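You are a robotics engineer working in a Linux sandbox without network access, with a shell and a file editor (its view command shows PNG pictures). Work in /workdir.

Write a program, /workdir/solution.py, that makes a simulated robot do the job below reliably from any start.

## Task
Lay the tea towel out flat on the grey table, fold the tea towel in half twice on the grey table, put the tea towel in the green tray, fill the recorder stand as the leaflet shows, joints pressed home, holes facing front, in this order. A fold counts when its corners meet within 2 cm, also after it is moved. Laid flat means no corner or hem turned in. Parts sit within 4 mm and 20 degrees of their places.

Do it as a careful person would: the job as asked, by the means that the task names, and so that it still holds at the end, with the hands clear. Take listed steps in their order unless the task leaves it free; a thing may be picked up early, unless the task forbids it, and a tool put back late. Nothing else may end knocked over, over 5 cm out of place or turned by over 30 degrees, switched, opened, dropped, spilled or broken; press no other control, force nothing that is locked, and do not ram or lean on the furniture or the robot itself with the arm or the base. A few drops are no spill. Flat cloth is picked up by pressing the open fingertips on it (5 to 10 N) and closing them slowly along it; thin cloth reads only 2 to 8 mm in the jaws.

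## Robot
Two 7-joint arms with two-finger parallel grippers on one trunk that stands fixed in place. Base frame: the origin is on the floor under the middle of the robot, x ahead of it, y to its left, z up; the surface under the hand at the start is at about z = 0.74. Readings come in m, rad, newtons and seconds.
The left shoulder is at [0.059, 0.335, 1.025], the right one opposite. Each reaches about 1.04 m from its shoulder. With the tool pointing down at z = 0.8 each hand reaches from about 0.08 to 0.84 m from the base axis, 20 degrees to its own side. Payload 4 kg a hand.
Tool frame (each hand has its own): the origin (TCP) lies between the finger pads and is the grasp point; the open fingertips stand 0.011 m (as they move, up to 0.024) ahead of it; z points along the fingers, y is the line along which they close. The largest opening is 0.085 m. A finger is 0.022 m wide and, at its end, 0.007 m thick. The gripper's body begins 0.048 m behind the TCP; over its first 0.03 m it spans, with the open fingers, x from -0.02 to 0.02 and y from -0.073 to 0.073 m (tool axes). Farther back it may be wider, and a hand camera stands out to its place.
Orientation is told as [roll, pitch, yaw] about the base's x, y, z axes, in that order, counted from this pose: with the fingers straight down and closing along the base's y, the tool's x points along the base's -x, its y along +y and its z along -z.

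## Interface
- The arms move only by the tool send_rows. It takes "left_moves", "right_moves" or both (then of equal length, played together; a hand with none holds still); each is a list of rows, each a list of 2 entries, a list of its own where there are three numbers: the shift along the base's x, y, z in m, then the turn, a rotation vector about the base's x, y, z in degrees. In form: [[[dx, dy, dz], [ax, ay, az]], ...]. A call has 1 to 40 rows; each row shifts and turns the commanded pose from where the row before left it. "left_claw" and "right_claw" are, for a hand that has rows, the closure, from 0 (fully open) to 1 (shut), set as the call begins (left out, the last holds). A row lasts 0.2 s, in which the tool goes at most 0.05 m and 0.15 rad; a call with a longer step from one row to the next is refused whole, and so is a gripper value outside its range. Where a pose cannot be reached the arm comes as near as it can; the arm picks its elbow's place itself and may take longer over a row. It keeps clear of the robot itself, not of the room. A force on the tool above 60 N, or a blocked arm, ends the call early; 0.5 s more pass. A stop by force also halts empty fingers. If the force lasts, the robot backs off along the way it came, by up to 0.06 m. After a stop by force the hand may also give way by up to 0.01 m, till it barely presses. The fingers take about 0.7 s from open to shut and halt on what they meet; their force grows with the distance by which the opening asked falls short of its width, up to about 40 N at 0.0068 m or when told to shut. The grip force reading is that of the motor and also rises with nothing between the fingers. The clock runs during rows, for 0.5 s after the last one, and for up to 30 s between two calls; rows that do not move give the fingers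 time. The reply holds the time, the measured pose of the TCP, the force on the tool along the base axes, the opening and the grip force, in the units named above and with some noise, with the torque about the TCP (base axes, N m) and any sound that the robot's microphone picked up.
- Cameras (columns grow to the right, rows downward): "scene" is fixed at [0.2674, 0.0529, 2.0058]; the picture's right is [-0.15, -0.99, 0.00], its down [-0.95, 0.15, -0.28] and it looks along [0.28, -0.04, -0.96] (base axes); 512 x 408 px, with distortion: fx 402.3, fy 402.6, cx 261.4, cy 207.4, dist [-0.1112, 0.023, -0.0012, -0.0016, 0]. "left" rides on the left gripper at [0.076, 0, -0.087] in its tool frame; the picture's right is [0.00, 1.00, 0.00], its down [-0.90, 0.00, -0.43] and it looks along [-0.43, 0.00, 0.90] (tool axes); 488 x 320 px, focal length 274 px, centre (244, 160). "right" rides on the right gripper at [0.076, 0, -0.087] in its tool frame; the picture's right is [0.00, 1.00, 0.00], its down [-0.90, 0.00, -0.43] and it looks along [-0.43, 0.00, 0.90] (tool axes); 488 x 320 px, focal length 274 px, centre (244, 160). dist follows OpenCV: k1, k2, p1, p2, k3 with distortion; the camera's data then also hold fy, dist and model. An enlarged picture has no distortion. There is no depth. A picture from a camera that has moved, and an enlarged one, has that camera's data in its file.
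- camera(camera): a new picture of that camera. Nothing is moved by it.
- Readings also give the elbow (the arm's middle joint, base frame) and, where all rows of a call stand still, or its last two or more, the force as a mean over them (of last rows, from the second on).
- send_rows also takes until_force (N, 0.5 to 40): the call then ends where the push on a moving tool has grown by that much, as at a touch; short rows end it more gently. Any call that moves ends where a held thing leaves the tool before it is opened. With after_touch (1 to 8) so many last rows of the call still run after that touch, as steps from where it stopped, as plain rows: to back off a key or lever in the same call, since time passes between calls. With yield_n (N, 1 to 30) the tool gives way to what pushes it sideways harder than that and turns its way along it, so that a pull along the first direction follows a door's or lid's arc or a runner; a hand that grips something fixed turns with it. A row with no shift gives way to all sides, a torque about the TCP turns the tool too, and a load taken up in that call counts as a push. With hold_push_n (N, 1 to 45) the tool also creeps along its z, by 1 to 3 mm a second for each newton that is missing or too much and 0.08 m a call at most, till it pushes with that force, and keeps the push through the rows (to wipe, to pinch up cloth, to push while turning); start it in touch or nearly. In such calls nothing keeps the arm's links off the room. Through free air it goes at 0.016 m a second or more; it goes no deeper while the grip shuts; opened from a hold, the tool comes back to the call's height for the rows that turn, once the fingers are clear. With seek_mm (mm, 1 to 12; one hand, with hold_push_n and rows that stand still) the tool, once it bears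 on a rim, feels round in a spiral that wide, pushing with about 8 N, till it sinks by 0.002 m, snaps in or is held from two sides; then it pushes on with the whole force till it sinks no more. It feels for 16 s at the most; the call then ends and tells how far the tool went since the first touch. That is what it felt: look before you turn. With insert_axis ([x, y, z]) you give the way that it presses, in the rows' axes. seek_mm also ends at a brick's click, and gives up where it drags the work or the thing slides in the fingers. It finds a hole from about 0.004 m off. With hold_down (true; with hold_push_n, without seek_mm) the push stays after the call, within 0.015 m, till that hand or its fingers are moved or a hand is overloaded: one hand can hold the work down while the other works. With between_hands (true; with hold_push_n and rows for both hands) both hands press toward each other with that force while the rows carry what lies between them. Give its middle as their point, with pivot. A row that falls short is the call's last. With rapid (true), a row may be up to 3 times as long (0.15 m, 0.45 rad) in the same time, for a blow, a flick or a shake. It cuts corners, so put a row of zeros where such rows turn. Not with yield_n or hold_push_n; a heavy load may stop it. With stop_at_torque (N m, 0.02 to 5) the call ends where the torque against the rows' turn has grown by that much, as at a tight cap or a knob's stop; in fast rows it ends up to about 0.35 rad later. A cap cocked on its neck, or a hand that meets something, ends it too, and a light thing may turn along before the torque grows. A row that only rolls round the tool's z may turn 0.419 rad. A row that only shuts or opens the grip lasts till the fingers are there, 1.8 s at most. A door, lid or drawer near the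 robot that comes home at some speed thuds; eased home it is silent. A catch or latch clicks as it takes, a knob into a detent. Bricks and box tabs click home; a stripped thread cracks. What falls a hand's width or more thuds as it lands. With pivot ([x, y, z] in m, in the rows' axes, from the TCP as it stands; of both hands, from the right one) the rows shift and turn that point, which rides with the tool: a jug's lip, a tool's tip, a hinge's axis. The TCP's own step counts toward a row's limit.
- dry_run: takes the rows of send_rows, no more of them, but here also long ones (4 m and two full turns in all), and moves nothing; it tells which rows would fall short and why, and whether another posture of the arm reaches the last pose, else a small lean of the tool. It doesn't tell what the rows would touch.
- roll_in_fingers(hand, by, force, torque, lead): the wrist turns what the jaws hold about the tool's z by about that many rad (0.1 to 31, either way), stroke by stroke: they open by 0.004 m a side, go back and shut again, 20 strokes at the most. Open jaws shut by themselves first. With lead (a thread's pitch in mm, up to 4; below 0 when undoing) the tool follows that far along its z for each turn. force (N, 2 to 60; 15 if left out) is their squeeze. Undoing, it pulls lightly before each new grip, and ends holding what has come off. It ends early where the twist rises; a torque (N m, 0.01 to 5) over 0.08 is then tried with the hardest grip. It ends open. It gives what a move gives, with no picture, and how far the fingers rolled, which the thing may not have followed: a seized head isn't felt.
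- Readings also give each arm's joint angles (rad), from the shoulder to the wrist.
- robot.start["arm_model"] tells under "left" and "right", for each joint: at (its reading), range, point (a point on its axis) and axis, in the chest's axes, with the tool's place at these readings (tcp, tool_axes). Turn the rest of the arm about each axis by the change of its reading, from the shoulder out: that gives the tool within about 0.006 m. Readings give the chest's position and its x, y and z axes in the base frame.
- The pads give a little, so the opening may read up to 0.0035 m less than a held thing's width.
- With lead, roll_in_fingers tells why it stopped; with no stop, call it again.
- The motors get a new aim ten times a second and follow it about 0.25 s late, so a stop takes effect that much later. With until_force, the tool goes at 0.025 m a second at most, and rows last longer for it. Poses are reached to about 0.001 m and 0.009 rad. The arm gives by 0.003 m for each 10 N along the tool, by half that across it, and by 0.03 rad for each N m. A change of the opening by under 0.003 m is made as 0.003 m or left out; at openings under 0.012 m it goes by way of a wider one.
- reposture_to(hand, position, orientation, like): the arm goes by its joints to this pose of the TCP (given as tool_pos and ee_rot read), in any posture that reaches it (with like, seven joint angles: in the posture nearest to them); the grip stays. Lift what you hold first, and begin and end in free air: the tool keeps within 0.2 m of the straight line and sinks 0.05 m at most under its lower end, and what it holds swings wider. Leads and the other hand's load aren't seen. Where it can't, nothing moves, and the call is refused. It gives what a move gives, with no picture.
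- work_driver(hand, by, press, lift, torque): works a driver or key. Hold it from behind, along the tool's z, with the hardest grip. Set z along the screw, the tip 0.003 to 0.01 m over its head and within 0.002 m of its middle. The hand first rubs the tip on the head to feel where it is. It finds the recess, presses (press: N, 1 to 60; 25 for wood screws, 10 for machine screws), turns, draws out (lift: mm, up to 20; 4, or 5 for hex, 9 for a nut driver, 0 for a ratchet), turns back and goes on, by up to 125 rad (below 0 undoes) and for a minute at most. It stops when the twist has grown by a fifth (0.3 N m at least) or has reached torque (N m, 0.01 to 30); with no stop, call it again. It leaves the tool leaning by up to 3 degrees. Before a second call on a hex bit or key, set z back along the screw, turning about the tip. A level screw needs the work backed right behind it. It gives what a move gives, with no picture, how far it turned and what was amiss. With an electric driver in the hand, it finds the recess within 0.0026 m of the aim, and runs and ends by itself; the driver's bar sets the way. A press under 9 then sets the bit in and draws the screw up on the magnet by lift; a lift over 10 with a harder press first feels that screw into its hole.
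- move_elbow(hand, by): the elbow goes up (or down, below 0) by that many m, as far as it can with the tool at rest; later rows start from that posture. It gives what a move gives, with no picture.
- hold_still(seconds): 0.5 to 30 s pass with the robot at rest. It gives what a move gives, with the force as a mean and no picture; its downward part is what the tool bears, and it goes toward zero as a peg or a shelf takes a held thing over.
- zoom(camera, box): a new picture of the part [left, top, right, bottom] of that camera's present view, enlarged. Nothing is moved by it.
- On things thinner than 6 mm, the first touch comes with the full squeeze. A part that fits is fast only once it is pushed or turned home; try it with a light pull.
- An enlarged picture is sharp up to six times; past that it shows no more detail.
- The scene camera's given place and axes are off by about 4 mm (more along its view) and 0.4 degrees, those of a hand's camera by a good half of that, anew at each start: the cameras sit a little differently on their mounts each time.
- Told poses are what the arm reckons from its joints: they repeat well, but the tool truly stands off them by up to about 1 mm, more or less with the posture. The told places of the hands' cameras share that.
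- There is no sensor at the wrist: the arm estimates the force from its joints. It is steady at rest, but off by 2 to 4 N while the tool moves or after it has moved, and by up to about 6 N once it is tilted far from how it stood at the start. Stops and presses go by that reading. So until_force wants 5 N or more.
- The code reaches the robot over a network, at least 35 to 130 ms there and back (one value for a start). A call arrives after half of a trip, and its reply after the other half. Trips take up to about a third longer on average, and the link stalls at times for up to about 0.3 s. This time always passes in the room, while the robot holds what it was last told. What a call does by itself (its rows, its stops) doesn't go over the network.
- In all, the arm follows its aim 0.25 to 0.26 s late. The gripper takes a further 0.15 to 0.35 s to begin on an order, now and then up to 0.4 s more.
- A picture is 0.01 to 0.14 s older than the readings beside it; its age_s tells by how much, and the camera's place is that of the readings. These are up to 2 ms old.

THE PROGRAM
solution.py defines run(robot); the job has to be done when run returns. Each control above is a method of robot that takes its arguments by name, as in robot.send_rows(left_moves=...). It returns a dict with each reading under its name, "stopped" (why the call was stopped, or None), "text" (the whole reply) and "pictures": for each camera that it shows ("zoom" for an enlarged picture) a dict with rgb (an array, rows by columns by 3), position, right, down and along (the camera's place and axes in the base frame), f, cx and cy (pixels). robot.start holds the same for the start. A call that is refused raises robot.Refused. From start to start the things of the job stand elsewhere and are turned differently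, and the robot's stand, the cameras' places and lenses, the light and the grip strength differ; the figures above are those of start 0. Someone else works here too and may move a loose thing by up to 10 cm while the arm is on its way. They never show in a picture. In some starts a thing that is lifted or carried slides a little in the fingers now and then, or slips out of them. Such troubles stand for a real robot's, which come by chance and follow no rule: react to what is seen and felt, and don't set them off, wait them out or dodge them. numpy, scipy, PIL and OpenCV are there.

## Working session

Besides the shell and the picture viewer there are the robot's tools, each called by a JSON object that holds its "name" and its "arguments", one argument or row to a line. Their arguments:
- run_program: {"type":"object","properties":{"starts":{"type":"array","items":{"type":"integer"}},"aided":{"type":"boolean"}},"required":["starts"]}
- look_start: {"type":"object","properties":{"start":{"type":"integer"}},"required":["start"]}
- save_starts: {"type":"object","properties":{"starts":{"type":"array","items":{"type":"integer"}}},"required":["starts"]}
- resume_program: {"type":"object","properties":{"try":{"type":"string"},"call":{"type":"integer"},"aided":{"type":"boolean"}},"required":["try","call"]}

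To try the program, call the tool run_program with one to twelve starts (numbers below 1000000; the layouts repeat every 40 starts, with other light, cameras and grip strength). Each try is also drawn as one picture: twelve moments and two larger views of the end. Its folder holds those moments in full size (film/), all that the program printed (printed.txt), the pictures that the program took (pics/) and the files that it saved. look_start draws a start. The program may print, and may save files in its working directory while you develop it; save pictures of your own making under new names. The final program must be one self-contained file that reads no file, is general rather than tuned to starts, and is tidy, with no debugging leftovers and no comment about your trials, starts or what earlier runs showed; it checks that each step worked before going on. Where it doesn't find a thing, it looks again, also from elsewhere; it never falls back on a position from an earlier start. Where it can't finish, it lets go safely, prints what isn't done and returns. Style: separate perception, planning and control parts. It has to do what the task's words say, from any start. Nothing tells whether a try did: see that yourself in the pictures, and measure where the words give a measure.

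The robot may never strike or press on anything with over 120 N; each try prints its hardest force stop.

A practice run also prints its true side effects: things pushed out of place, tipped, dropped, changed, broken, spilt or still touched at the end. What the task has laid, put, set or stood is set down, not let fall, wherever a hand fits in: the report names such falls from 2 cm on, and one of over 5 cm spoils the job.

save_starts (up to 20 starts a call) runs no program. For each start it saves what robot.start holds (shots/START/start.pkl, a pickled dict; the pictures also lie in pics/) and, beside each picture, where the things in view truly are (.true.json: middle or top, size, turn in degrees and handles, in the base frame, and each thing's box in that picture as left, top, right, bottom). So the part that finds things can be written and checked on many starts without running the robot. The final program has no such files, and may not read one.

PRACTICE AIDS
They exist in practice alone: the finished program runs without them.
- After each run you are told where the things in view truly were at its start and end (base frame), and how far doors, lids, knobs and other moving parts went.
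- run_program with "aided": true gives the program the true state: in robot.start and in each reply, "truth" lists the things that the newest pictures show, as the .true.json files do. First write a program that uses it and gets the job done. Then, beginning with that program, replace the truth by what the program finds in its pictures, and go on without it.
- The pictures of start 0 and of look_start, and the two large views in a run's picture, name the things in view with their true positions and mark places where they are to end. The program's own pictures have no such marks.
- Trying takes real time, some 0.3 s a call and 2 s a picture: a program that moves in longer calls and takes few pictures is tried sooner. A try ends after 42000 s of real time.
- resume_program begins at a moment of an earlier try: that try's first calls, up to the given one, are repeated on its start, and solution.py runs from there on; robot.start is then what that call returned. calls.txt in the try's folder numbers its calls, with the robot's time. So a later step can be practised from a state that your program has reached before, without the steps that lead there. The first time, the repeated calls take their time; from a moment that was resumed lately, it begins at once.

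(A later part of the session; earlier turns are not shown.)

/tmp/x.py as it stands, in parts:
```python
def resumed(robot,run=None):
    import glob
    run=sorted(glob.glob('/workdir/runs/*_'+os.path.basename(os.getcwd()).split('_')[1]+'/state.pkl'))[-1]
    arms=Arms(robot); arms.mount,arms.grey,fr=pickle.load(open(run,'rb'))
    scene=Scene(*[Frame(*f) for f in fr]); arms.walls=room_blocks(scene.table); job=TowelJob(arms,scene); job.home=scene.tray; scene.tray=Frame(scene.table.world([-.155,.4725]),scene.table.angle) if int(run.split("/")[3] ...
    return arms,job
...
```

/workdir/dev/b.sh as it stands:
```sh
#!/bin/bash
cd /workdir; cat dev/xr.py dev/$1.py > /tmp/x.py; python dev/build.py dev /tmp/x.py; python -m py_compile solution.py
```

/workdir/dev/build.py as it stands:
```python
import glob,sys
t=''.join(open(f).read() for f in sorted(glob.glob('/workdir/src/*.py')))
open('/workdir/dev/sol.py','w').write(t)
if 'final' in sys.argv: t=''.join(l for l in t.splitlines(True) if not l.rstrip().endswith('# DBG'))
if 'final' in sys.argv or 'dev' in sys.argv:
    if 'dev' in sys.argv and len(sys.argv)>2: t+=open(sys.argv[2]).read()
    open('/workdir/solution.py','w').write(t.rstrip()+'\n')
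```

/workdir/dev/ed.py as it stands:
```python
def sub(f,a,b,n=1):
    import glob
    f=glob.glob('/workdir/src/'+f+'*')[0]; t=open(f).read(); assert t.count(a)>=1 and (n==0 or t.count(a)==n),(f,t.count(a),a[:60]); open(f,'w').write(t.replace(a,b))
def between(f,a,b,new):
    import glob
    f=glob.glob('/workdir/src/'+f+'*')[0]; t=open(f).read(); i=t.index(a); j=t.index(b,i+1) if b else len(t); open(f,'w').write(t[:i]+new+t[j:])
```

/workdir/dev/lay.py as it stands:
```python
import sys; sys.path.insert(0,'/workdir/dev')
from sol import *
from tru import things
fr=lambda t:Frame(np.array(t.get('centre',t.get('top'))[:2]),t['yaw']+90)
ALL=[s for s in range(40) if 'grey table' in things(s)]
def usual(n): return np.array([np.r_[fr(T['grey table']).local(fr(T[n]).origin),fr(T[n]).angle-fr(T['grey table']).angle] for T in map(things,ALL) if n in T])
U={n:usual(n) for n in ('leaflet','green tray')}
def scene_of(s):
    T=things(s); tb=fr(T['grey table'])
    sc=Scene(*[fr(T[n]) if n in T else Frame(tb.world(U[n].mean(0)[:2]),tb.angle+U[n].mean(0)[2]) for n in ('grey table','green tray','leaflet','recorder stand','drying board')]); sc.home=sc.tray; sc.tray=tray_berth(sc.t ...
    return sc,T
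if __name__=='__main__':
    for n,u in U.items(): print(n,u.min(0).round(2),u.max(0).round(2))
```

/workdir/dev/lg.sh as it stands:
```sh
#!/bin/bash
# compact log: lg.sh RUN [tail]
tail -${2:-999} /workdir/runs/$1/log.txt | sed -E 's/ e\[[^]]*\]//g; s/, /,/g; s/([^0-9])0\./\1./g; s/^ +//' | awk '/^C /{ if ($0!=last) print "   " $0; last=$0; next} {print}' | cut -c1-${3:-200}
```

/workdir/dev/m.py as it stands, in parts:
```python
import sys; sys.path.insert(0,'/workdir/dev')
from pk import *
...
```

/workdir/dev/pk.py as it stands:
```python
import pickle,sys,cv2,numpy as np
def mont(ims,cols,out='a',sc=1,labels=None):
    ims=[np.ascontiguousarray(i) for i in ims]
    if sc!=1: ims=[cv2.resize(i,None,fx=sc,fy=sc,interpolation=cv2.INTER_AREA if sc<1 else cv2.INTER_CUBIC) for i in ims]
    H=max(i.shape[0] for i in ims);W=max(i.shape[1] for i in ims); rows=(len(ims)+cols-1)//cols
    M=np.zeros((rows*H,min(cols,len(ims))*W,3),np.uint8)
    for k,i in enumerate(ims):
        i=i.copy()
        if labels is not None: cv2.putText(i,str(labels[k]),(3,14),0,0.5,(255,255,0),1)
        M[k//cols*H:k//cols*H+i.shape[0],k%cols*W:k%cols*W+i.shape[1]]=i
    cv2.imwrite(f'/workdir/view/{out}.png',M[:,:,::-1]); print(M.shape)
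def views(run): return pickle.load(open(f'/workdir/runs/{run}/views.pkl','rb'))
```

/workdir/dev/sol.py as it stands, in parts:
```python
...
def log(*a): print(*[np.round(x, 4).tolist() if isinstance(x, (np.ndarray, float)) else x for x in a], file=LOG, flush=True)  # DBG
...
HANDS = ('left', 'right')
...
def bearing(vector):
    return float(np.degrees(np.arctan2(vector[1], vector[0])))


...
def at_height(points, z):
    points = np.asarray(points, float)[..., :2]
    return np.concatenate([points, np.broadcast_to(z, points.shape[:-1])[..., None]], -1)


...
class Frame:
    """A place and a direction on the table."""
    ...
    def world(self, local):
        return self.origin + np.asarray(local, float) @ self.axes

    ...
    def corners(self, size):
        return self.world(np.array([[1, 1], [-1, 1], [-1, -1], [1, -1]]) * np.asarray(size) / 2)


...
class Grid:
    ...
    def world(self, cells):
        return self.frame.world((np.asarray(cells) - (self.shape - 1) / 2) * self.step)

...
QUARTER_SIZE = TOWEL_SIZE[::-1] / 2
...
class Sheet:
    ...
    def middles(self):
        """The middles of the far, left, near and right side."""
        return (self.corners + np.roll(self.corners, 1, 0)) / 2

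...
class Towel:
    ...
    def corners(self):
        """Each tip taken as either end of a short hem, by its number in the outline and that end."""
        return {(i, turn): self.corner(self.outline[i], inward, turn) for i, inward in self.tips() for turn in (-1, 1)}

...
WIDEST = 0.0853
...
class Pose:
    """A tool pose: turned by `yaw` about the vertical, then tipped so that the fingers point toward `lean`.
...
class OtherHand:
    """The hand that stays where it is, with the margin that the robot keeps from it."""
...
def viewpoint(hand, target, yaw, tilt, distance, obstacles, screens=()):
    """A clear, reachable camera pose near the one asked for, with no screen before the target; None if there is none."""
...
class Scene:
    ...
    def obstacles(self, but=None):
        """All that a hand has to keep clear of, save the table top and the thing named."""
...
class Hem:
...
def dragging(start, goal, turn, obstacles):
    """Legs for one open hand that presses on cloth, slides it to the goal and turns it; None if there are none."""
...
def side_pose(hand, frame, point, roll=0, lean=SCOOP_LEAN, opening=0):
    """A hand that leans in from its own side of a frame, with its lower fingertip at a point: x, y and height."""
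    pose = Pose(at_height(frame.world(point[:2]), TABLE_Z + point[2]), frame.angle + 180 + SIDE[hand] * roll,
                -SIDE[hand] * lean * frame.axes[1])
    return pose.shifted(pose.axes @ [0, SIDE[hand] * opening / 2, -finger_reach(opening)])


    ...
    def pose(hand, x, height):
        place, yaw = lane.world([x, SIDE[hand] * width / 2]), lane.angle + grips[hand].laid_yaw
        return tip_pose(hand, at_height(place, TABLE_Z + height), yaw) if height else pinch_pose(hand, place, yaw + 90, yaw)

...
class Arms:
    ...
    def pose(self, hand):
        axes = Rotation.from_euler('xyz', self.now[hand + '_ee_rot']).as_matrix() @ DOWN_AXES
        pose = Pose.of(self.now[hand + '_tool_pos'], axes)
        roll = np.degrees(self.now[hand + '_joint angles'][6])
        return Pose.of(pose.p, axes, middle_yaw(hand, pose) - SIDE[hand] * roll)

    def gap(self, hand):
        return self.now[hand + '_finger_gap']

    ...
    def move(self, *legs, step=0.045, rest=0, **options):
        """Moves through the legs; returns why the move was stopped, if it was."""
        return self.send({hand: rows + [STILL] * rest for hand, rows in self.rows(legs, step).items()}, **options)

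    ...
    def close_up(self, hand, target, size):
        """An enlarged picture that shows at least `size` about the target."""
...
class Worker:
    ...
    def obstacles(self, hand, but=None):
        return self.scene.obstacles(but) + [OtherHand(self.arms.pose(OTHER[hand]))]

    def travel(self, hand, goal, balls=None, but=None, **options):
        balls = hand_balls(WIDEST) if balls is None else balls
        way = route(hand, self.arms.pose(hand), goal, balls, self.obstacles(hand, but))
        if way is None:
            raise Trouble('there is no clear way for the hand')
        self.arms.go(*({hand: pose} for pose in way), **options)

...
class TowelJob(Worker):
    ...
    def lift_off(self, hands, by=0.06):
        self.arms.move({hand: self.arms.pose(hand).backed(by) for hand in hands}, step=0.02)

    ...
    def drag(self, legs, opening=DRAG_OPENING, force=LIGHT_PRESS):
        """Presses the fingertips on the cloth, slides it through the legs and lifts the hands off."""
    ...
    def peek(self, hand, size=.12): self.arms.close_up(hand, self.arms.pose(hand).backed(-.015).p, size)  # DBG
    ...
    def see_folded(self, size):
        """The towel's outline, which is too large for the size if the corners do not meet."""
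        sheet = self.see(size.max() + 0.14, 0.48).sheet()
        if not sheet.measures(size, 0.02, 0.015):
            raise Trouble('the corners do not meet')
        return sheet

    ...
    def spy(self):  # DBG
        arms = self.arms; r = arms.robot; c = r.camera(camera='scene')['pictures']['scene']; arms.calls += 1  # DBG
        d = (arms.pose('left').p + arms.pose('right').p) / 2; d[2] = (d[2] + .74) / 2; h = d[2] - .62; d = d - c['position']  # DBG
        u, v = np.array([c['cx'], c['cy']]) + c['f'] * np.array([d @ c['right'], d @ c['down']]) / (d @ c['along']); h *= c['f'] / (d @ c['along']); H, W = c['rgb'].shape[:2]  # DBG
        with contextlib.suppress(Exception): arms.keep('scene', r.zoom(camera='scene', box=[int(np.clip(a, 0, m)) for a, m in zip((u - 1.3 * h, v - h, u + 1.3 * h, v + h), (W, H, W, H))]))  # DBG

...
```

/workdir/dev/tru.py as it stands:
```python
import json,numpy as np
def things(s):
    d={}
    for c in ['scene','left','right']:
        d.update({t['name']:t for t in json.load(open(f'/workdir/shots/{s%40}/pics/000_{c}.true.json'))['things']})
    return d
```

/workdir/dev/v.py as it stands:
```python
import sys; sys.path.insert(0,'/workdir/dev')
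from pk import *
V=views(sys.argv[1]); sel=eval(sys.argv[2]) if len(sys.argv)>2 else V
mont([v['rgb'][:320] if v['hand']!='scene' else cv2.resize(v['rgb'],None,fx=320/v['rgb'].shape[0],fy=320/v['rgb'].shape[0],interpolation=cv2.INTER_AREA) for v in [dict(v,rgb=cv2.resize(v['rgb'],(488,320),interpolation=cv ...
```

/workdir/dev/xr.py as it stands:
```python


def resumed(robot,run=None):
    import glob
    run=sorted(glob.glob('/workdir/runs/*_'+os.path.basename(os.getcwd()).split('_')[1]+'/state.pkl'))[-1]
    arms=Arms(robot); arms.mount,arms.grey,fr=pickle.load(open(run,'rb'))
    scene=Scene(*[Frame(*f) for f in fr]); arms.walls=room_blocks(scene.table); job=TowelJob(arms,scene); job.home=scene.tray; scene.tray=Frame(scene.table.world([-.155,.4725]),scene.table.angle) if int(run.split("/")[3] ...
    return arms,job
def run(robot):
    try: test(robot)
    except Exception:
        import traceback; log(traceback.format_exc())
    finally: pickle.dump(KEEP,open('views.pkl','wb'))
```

View /workdir/view/a.png

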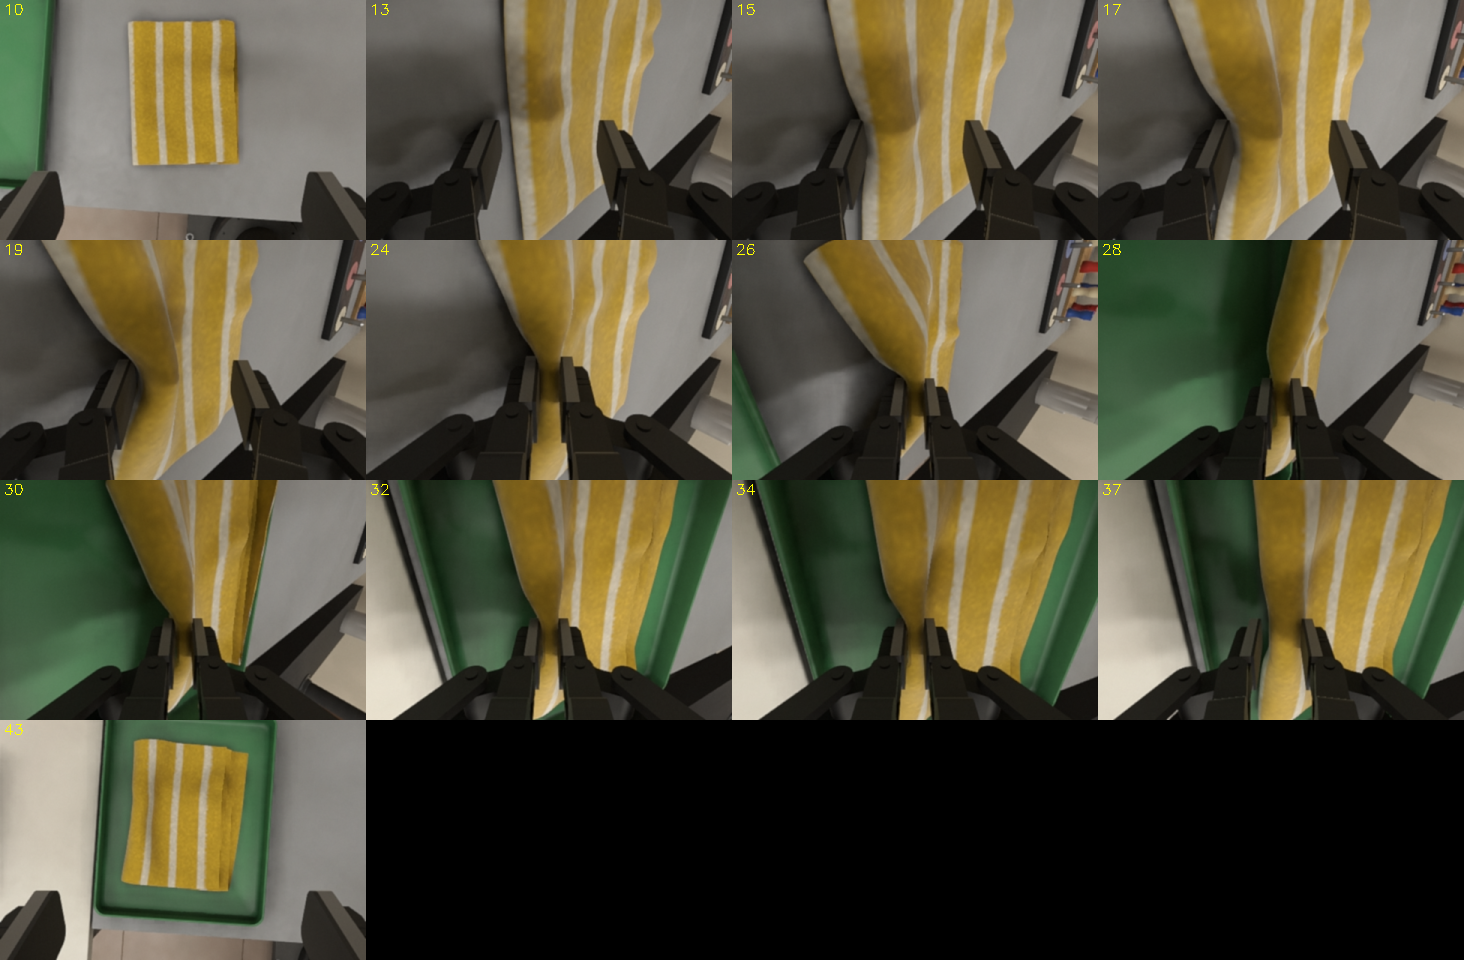

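```bash
cd /workdir
python - <<'E'
import sys; sys.path.insert(0,'/workdir/dev')
from ed import *
sub('80',"d = (arms.pose('left').p + arms.pose('right').p) / 2; d[2]","d = np.mean([arms.pose(h).p for h in HANDS if arms.gap(h) < .014 or h == 'left'], 0); d[2]")
E
cat > dev/x4.py <<'E'
def test(robot):
    arms,job=resumed(robot); arms.watch=1; job.place=np.array([.49,.18]); tray=job.scene.tray
    job.drag(dragging(job.place, tray.world([0, -0.29]), -90, job.scene.obstacles()))
    sheet=job.see_folded(QUARTER_SIZE); log('CALLS',arms.calls)
    C=Frame(sheet.middles[1], bearing(sheet.corners[0]-sheet.corners[1])); w=.05
    P=lambda y,z,w=w,lean=45,F=C: {'left':side_pose('left',F,(.005,y,z),lean=lean,opening=w)}
    job.travel('left',P(.014,.08)['left'],opening=w)
    arms.move(P(.014,.0035),step=.012)
    for y,z in ((-.007,.0035),(-.011,.014),(-.024,.02),(-.034,.014)): arms.move(P(y,z),step=.004); job.peek('left')
    for o in (.035,.02,.01,0): arms.move(P(y,z,o),step=.003,opening=o)
    job.peek('left')
    job.travel('right',viewpoint('right',at_height(tray.world([0,-.1]),.8),250,60,.5,job.obstacles('right')),opening=WIDEST)
    for y,z,l in ((-.24,.08,20),(-.2,.135,0),(-.125,.14,0),(-.075,.15,0),(-.01,.085,15),(.04,.03,20),(.045,.02,20)): arms.move(P(y,z,0,l,tray),step=.012); job.peek('left',.25); arms.close_up('right',at_height(arms.pose('left').p,.81),.25)
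    arms.move(P(y,z,.025,l,tray),opening=.025,step=.004); arms.move(P(y+.025,z,.025,l,tray),step=.006)
    job.lift_off(['left']); job.place=tray.origin; job.see_folded(QUARTER_SIZE)
E
dev/b.sh x4
```

```text
(no output)
```

{"name": "resume_program", "arguments": {
  "try": "078_start9",
  "call": 158,
  "aided": true
}}

```text
start 9: the program ran to its end; ended at 359 s after 25 calls; force stops 0; side effects: drying towel is still touched; picture: runs/080_start9/film.png
truly, at the start (base frame, m): tea towel middle [0.536, 0.098, 0.762], its own corners [[0.444, 0.037, 0.75], [0.486, 0.097, 0.741], [0.679, 0.073, 0.741], [0.475, 0.19, 0.741]], 24% lying open; grey table top [0.594, 0.045, 0.74], turned -94.0 degrees; towel tray top [0.505, 0.41, 0.744], turned -123.0 degrees; recorder stand middle [0.486, -0.129, 0.765], turned -83.0 degrees; cleaning rod middle [0.602, -0.411, 0.855], turned -91.0 degrees; cream foot joint middle [0.409, -0.345, 0.781], turned -91.0 degrees; red foot joint middle [0.352, -0.394, 0.781], turned 139.0 degrees; blue foot joint middle [0.345, -0.344, 0.781], turned -91.0 degrees; cream middle joint middle [0.471, -0.415, 0.835], turned -91.0 degrees; cream head joint middle [0.537, -0.348, 0.811], turned -91.0 degrees; red middle joint middle [0.535, -0.416, 0.835], turned -91.0 degrees; red head joint middle [0.473, -0.347, 0.811], turned -91.0 degrees; blue middle joint middle [0.601, -0.35, 0.835], turned -91.0 degrees; blue head joint middle [0.407, -0.413, 0.811], turned -91.0 degrees; drying board middle [0.472, -0.381, 0.759], turned -91.0 degrees; leaflet middle [0.762, -0.326, 0.873], turned -90.0 degrees
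truly, at the end (base frame, m): tea towel middle [0.46, 0.234, 0.745], its own corners [[0.553, 0.17, 0.743], [0.555, 0.171, 0.744], [0.554, 0.17, 0.745], [0.555, 0.169, 0.741]], 24% lying open; grey table top [0.594, 0.045, 0.74], turned -94.0 degrees; towel tray top [0.472, 0.533, 0.744], turned -94.0 degrees; recorder stand middle [0.486, -0.129, 0.765], turned -83.0 degrees; cleaning rod middle [0.602, -0.411, 0.855], turned -91.0 degrees; cream foot joint middle [0.409, -0.345, 0.781], turned -91.0 degrees; red foot joint middle [0.352, -0.394, 0.781], turned 139.0 degrees; blue foot joint middle [0.345, -0.344, 0.781], turned -91.0 degrees; cream middle joint middle [0.471, -0.415, 0.835], turned -91.0 degrees; cream head joint middle [0.537, -0.348, 0.811], turned -91.0 degrees; red middle joint middle [0.535, -0.416, 0.835], turned -91.0 degrees; red head joint middle [0.473, -0.347, 0.811], turned -91.0 degrees; blue middle joint middle [0.601, -0.35, 0.835], turned -91.0 degrees; blue head joint middle [0.407, -0.413, 0.811], turned -91.0 degrees; green tray middle [0.472, 0.533, 0.755], turned -94.0 degrees; drying board middle [0.472, -0.381, 0.759], turned -91.0 degrees
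```

```bash
cd /workdir; dev/lg.sh 080_start9 | cut -c1-200 | sed -n '/SEE/,$p'; python dev/v.py 080_start9 'V[1:]' 5 0.64
```

```text
SEE area .0283 sides [.1432,.1976,.1414,.1963] fault .0036 skew .0013
TRUE open .26 top .755 03 12 01 23 02 13 [3,2,2,4,2,3]
CALLS 10
#11 t347 l<[.4606,.3266,.8517] y182 l45@-89> F[.1,.1,-1.2] g.05  
#12 t349 l<[.4619,.3261,.7765] y181 l44@-89> F[2.1,-.4,.3] g.05  
#13 t351 l<[.4619,.3061,.7767] y181 l45@-89> F[-.3,1.7,-.5] g.05  
   C [[553,178,3],[555,178,4],[553,177,5],[555,176,1],.758]
#15 t352 l<[.4622,.302,.7869] y181 l45@-89> F[1.4,.5,-.2] g.05  
   C [[553,178,3],[555,178,4],[553,177,5],[555,176,1],.767]
#17 t353 l<[.4622,.2885,.7926] y181 l45@-89> F[2.2,2.2,-1.1] g.05  
   C [[553,178,3],[555,178,4],[553,177,5],[555,176,1],.773]
#19 t354 l<[.463,.2794,.7874] y181 l45@-89> F[.3,1.8,-.5] g.05  
   C [[553,177,3],[555,177,4],[553,176,5],[555,175,1],.774]
#21 t356 l<[.4622,.2855,.7834] y181 l45@-89> F[.9,.3,-1.5] g.0353  
   C [[553,176,3],[555,176,4],[554,175,5],[555,174,1],.773]
#22 t357 l<[.4621,.2922,.7782] y181 l45@-89> F[1.7,1.1,.0] g.0199  
   C [[553,176,3],[555,176,4],[554,175,5],[555,174,1],.771]
#23 t358 l<[.4621,.2955,.7752] y181 l45@-89> F[1.8,.0,.2] g.0101  
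   C [[553,175,3],[556,176,4],[554,174,5],[556,174,1],.77]
#24 t359 l<[.4618,.2984,.7719] y181 l45@-89> F[1.2,.2,-1.0] g.0032  
   C [[553,170,3],[555,171,4],[554,170,5],[555,169,1],.768]
Traceback (most recent call last):
File "solution.py",line 2406,in run
try: test(robot)
~~~~^^^^^^^
File "solution.py",line 2421,in test
job.travel('right',viewpoint('right',at_height(tray.world([0,-.1]),.8),250,60,.5,job.obstacles('right')),opening=WIDEST)
~~~~~~~~~~^^^^^^^^^^^^^^^^^^^^^^^^^^^^^^^^^^^^^^^^^^^^^^^^^^^^^^^^^^^^^^^^^^^^^^^^^^^^^^^^^^^^^^^^^^^^^^^^^^^^^^^^^^^^^^
File "solution.py",line 1750,in travel
way = route(hand,self.arms.pose(hand),goal,balls,self.obstacles(hand,but))
File "solution.py",line 1047,in route
beside_wall = min(clearance(placed(balls,pose),walls) for pose in (start,goal))
File "solution.py",line 1047,in <genexpr>
beside_wall = min(clearance(placed(balls,pose),walls) for pose in (start,goal))
~~~~~~^^^^^^^^^^^^^
File "solution.py",line 944,in placed
return np.column_stack([pose.world(balls[:,:3]),balls[:,3]])
^^^^^^^^^^
AttributeError: 'NoneType' object has no attribute 'world'

(205, 1560, 3)
```

View /workdir/view/a.png

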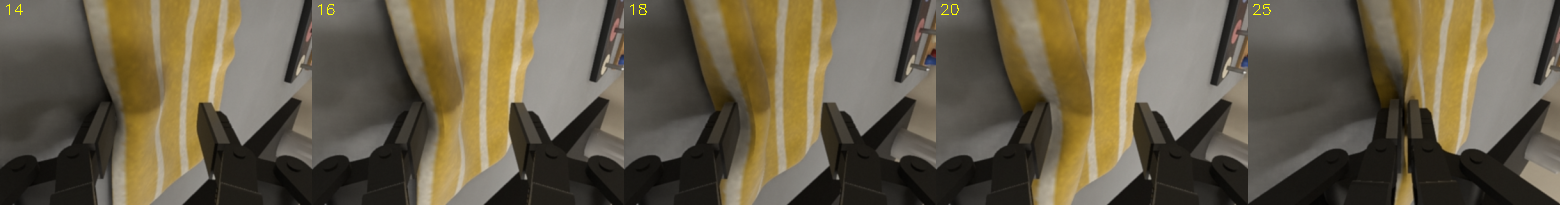

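```bash
cd /workdir && sed -i 's/,250,60,.5,job/,110,60,.42,job/' dev/x4.py && dev/b.sh x4 && cd dev && python -c "
from lay import *
sc,T=scene_of(9); print(viewpoint('right',np.array([.465,.43,.8]),110,60,.42,sc.obstacles()+[OtherHand(Pose([.46,.3,.77],180,[0,-45]))]))"
```

```text
<[0.5511, 0.1934, 0.9813] y110 l34@110>
```

{"name": "resume_program", "arguments": {
  "try": "078_start9",
  "call": 158,
  "aided": true
}}

```text
start 9: the program ran to its end; ended at 391 s after 53 calls; force stops 0; side effects: none; picture: runs/081_start9/film.png
truly, at the start (base frame, m): tea towel middle [0.536, 0.098, 0.762], its own corners [[0.444, 0.037, 0.75], [0.486, 0.097, 0.741], [0.679, 0.073, 0.741], [0.475, 0.19, 0.741]], 24% lying open; grey table top [0.594, 0.045, 0.74], turned -94.0 degrees; towel tray top [0.505, 0.41, 0.744], turned -123.0 degrees; recorder stand middle [0.486, -0.129, 0.765], turned -83.0 degrees; cleaning rod middle [0.602, -0.411, 0.855], turned -91.0 degrees; cream foot joint middle [0.409, -0.345, 0.781], turned -91.0 degrees; red foot joint middle [0.352, -0.394, 0.781], turned 139.0 degrees; blue foot joint middle [0.345, -0.344, 0.781], turned -91.0 degrees; cream middle joint middle [0.471, -0.415, 0.835], turned -91.0 degrees; cream head joint middle [0.537, -0.348, 0.811], turned -91.0 degrees; red middle joint middle [0.535, -0.416, 0.835], turned -91.0 degrees; red head joint middle [0.473, -0.347, 0.811], turned -91.0 degrees; blue middle joint middle [0.601, -0.35, 0.835], turned -91.0 degrees; blue head joint middle [0.407, -0.413, 0.811], turned -91.0 degrees; drying board middle [0.472, -0.381, 0.759], turned -91.0 degrees; leaflet middle [0.762, -0.326, 0.873], turned -90.0 degrees
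truly, at the end (base frame, m): tea towel middle [0.473, 0.52, 0.748], its own corners [[0.554, 0.43, 0.746], [0.559, 0.453, 0.75], [0.565, 0.459, 0.75], [0.559, 0.434, 0.745]], 28% lying open; grey table top [0.594, 0.045, 0.74], turned -94.0 degrees; towel tray top [0.472, 0.533, 0.744], turned -94.0 degrees; recorder stand middle [0.486, -0.129, 0.765], turned -83.0 degrees; cream foot joint middle [0.409, -0.345, 0.781], turned -91.0 degrees; red foot joint middle [0.352, -0.394, 0.781], turned 139.0 degrees; blue foot joint middle [0.345, -0.344, 0.781], turned -91.0 degrees; cream middle joint middle [0.471, -0.415, 0.835], turned -91.0 degrees; cream head joint middle [0.537, -0.348, 0.811], turned -91.0 degrees; red middle joint middle [0.535, -0.416, 0.835], turned -91.0 degrees; red head joint middle [0.473, -0.347, 0.811], turned -91.0 degrees; blue head joint middle [0.407, -0.413, 0.811], turned -91.0 degrees; drying board middle [0.472, -0.381, 0.759], turned -91.0 degrees; green tray middle [0.472, 0.533, 0.755], turned -94.0 degrees; leaflet middle [0.762, -0.326, 0.873], turned -90.0 degrees
```

```bash
cd /workdir; dev/lg.sh 081_start9 | cut -c1-200 | sed -n '/#24/,$p'; python dev/v.py 081_start9 'V[6:]' 4 0.72
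```

```text
#24 t359 l<[.4621,.2983,.7715] y181 l45@-88> F[1.7,.3,-1.6] g.0036  
   C [[553,171,3],[556,172,4],[554,170,5],[556,169,1],.768]
#26 t365 r<[.5531,.1981,.9819] y110 l35@110> F[.3,.2,1.1] g.0853  
#27 t367 l<[.4628,.3029,.8434] y176 l20@-94> F[1.6,.6,-2.4] g.0036  
   C [[548,208,3],[549,216,5],[549,218,6],[550,206,1],.836]
#30 t369 l<[.4656,.3329,.9004] y176 l0@-94> F[.4,.4,-2.2] g.0036  
   C [[546,302,2],[548,312,12],[550,309,19],[549,302,1],.891]
#33 t371 l<[.4692,.4093,.9035] y176 l0@-139> F[1.8,-.1,-1.7] g.0036  
   C [[549,380,2],[551,392,14],[554,390,20],[551,382,1],.895]
#36 t373 l<[.4744,.458,.9152] y176 l0@146> F[-.5,.1,-.9] g.0036  
   C [[550,399,11],[553,410,32],[557,414,38],[553,404,11],.906]
#39 t375 l<[.4786,.5297,.8491] y176 l15@-92> F[.5,.7,-1.6] g.0036  
   C [[555,430,6],[559,453,10],[565,459,10],[559,435,5],.84]
#42 t377 l<[.4829,.582,.7925] y176 l20@-95> F[-.1,.5,-.8] g.0036  
   C [[554,429,6],[559,452,10],[566,458,10],[559,433,5],.784]
#45 t378 l<[.4829,.5858,.7836] y176 l20@-94> F[1.5,1.0,-.8] g.0036  
   C [[554,430,6],[559,453,10],[565,459,10],[559,434,5],.775]
#48 t379 l<[.4822,.5751,.7878] y176 l20@-94> F[-1.1,1.6,-2.1] g.0244  
   C [[554,430,6],[559,453,10],[565,459,10],[559,434,5],.774]
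#49 t381 l<[.4831,.5998,.7868] y176 l20@-94> F[.2,-.1,-1.0] g.0244  
   C [[554,430,6],[559,453,10],[565,459,10],[559,434,5],.765]
#50 t382 l<[.4848,.6204,.8436] y176 l20@-94> F[.5,.5,-1.6] g.0244  
#51 t387 r<[.4204,-.3707,1.1002] y180 l1@-78> F[-.1,1.8,.8] g.0853  
#52 t391 l<[.41,.5358,1.1115] y180 l26@0> F[.0,2.2,-2.1] g.0853  
SEE area .0329 sides [.1679,.2022,.1558,.2015] fault .0083 skew .0061
TRUE open .28 top .765 03 12 01 23 02 13 [6,8,23,26,31,19]
Traceback (most recent call last):
File "solution.py",line 2406,in run
try: test(robot)
~~~~^^^^^^^
File "solution.py",line 2424,in test
job.lift_off(['left']); job.place=tray.origin; job.see_folded(QUARTER_SIZE)
~~~~~~~~~~~~~~^^^^^^^^^^^^^^
File "solution.py",line 2072,in see_folded
raise Trouble('the corners do not meet')
<run_path>.Trouble: the corners do not meet

(920, 1404, 3)
```

View /workdir/view/a.png

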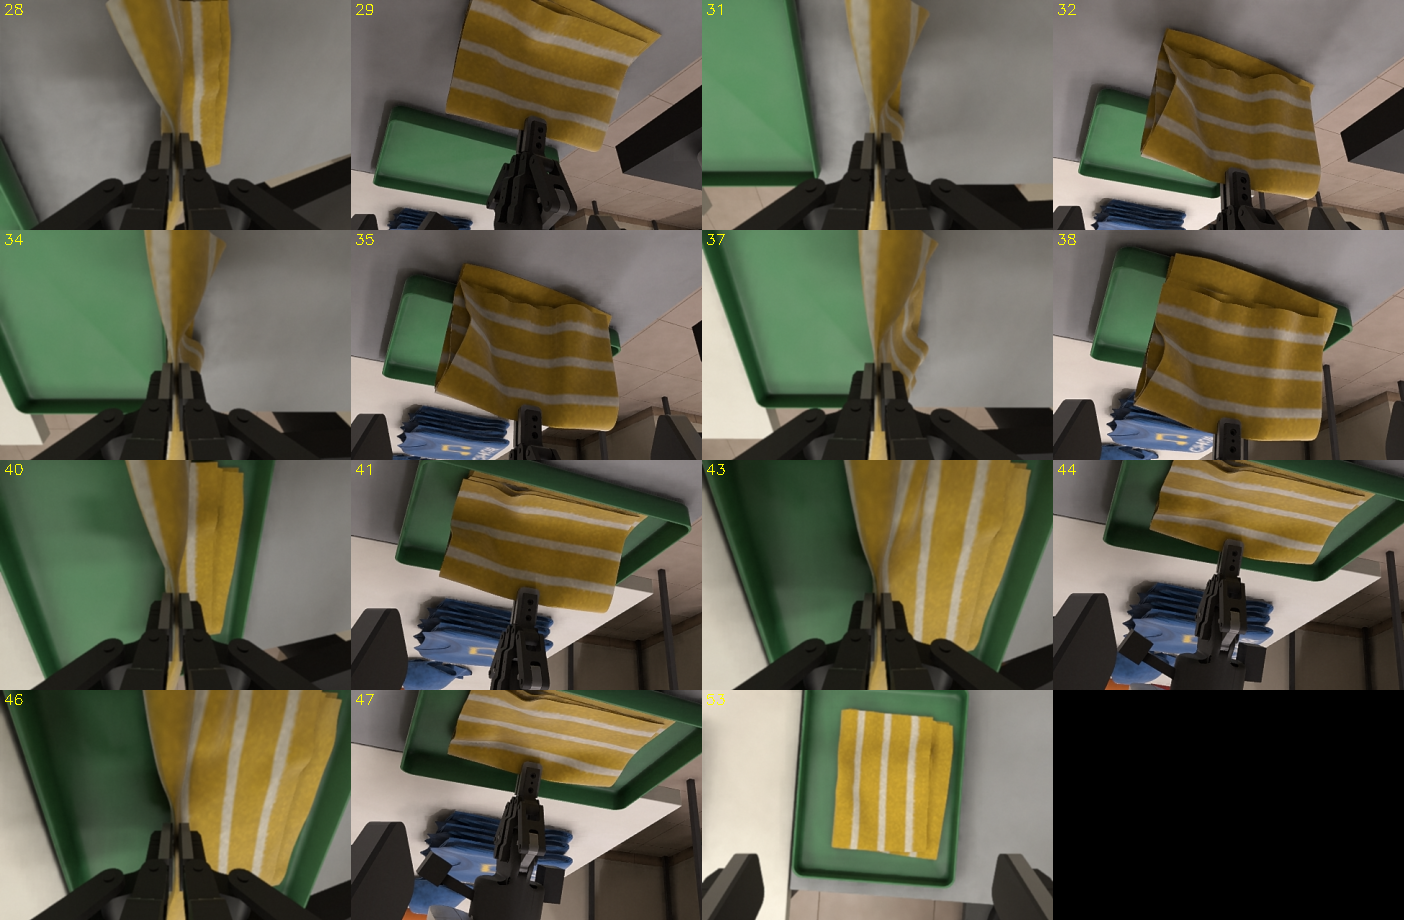

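```bash
cd /workdir
cat > dev/x4.py <<'E'
def test(robot):
    arms,job=resumed(robot); arms.watch=1; job.place=np.array([.49,.18]); tray=job.scene.tray
    job.drag(dragging(job.place, tray.world([0, -0.29]), -90, job.scene.obstacles()))
    sheet=job.see_folded(QUARTER_SIZE); log('CALLS',arms.calls)
    C=Frame(sheet.middles[1], bearing(sheet.corners[0]-sheet.corners[1])); w=.05
    P=lambda y,z,w=w,lean=50,F=C,x=0: {'left':side_pose('left',F,(x,y,z),lean=lean,opening=w)}
    job.travel('left',P(.014,.08)['left'],opening=w)
    arms.move(P(.014,.0045),P(.002,.0045),step=.012); z=.0045
    for x,y in ((.02,-.004),(-.02,-.011),(.02,-.018),(-.02,-.025),(.005,-.029)): arms.move(P(y,z,x=x),step=.008); job.peek('left')
    for o in (.035,.02,.01,0): arms.move(P(y,z+.002,o,x=x),step=.003,opening=o); o<.03 and job.peek('left')
    for y,z,l in ((-.27,.08,20),(-.2,.125,0),(-.1,.13,0),(-.03,.11,10),(.05,.03,20),(.055,.02,20)): arms.move(P(y,z,0,l,tray),step=.012); job.peek('left',.25)
    arms.move(P(y,z,.025,l,tray),opening=.025,step=.004); arms.move(P(y+.02,z,.025,l,tray),step=.006)
    job.lift_off(['left']); job.place=tray.origin; job.see_folded(QUARTER_SIZE)
E
dev/b.sh x4
```

```text
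(no output)
```

{"name": "resume_program", "arguments": {
  "try": "078_start9",
  "call": 158,
  "aided": true
}}

```text
start 9: the program ran to its end; ended at 397 s after 56 calls; force stops 0; side effects: none; picture: runs/082_start9/film.png
truly, at the start (base frame, m): tea towel middle [0.536, 0.098, 0.762], its own corners [[0.444, 0.037, 0.75], [0.486, 0.097, 0.741], [0.679, 0.073, 0.741], [0.475, 0.19, 0.741]], 24% lying open; grey table top [0.594, 0.045, 0.74], turned -94.0 degrees; towel tray top [0.505, 0.41, 0.744], turned -123.0 degrees; recorder stand middle [0.486, -0.129, 0.765], turned -83.0 degrees; cleaning rod middle [0.602, -0.411, 0.855], turned -91.0 degrees; cream foot joint middle [0.409, -0.345, 0.781], turned -91.0 degrees; red foot joint middle [0.352, -0.394, 0.781], turned 139.0 degrees; blue foot joint middle [0.345, -0.344, 0.781], turned -91.0 degrees; cream middle joint middle [0.471, -0.415, 0.835], turned -91.0 degrees; cream head joint middle [0.537, -0.348, 0.811], turned -91.0 degrees; red middle joint middle [0.535, -0.416, 0.835], turned -91.0 degrees; red head joint middle [0.473, -0.347, 0.811], turned -91.0 degrees; blue middle joint middle [0.601, -0.35, 0.835], turned -91.0 degrees; blue head joint middle [0.407, -0.413, 0.811], turned -91.0 degrees; drying board middle [0.472, -0.381, 0.759], turned -91.0 degrees; leaflet middle [0.762, -0.326, 0.873], turned -90.0 degrees
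truly, at the end (base frame, m): tea towel middle [0.463, 0.217, 0.744], its own corners [[0.554, 0.148, 0.743], [0.557, 0.148, 0.744], [0.555, 0.147, 0.746], [0.556, 0.146, 0.741]], 26% lying open; grey table top [0.594, 0.045, 0.74], turned -94.0 degrees; towel tray top [0.472, 0.533, 0.744], turned -94.0 degrees; recorder stand middle [0.486, -0.129, 0.765], turned -83.0 degrees; cleaning rod middle [0.602, -0.411, 0.855], turned -91.0 degrees; cream foot joint middle [0.409, -0.345, 0.781], turned -91.0 degrees; red foot joint middle [0.352, -0.394, 0.781], turned 139.0 degrees; blue foot joint middle [0.345, -0.344, 0.781], turned -91.0 degrees; cream middle joint middle [0.471, -0.415, 0.835], turned -91.0 degrees; cream head joint middle [0.537, -0.348, 0.811], turned -91.0 degrees; red middle joint middle [0.535, -0.416, 0.835], turned -91.0 degrees; red head joint middle [0.473, -0.347, 0.811], turned -91.0 degrees; blue head joint middle [0.407, -0.413, 0.811], turned -91.0 degrees; drying board middle [0.472, -0.381, 0.759], turned -91.0 degrees; leaflet middle [0.762, -0.326, 0.873], turned -90.0 degrees
```

```bash
cd /workdir; dev/lg.sh 082_start9 | cut -c1-200 | sed -n '/#12/,$p'; python dev/v.py 082_start9 'V[1:]' 5 0.64
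```

```text
#12 t350 l<[.4579,.3179,.7777] y181 l50@-89> F[1.5,.9,.4] g.05  
#13 t351 l<[.479,.3127,.7782] y181 l50@-89> F[.5,.5,-.9] g.05  
   C [[552,170,3],[555,170,4],[553,169,5],[555,168,1],.754]
#15 t352 l<[.4391,.3045,.7777] y181 l50@-89> F[1.7,2.1,-.7] g.05  
   C [[553,178,3],[555,179,4],[554,178,5],[555,176,1],.754]
#17 t354 l<[.4787,.2987,.7775] y181 l50@-89> F[-.3,.1,-.7] g.05  
   C [[553,155,3],[555,156,4],[554,155,5],[555,153,1],.754]
#19 t356 l<[.4384,.2914,.7776] y181 l50@-89> F[3.1,2.6,-.9] g.05  
   C [[554,161,3],[556,162,4],[555,161,6],[556,159,1],.755]
#21 t357 l<[.4643,.2869,.778] y181 l50@-89> F[.8,.5,-.1] g.05  
   C [[554,148,3],[557,148,4],[555,147,6],[556,146,1],.754]
#23 t359 l<[.4635,.294,.775] y181 l50@-89> F[1.0,.1,-1.1] g.0353  
#24 t360 l<[.4635,.2987,.7695] y181 l50@-89> F[1.1,.9,-.1] g.0199  
#26 t361 l<[.4636,.3036,.7669] y181 l50@-89> F[1.0,1.5,-.3] g.0101  
#28 t362 l<[.464,.306,.7623] y181 l50@-89> F[.6,.9,.1] g.0  
#30 t364 l<[.456,.2728,.8437] y176 l20@-93> F[-.1,.5,-1.9] g.0  
#32 t366 l<[.4602,.3338,.8897] y176 l0@-49> F[.0,-.4,-1.2] g.0  
#34 t369 l<[.4666,.4336,.894] y176 l0@146> F[1.0,.2,-1.8] g.0  
#36 t371 l<[.4728,.5076,.875] y176 l10@-93> F[1.5,.3,-2.3] g.0  
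#38 t374 l<[.478,.5918,.7934] y176 l20@-94> F[.3,-.8,-.2] g.0  
#40 t374 l<[.4783,.5969,.7832] y176 l20@-95> F[.2,1.1,-.6] g.0  
#42 t376 l<[.4783,.5857,.7879] y176 l20@-93> F[1.5,2.4,-2.7] g.0248  
#43 t377 l<[.4783,.6049,.787] y176 l20@-94> F[.0,.4,-1.4] g.0248  
#44 t378 l<[.4798,.6258,.8436] y176 l20@-94> F[.6,1.2,-1.2] g.0248  
#45 t381 l<[.4805,.6258,1.1097] y176 l17@-78> F[-.7,1.4,-1.3] g.0853  
elbow left .749 .3745 .0265 dev .0027 2.5
elbow left .401 .0 .0058 dev .0032 1.8
#48 t387 l<[.4093,.536,1.1101] y180 l25@-0> F[.5,.9,-.6] g.0853  
#50 t390 l<[.4424,.2508,1.1708] y180 l25@-0> F[-2.7,1.8,-.7] g.0853  
elbow left -.686 -.343 .0579 dev .0019 1.9
elbow left -.387 -.0 .0102 dev .0019 1.7
#53 t395 l<[.4585,.108,1.1711] y180 l25@0> F[1.5,1.2,-2.0] g.0853  
#55 t397 l<[.3698,.2212,1.1707] y180 l25@0> F[-.5,.8,-2.4] g.0853  
SEE area .0278 sides [.1414,.1952,.1401,.1955] fault .0039 skew .0022
TRUE open .26 top .754 03 12 01 23 02 13 [3,3,3,5,3,3]
(820, 1560, 3)
```

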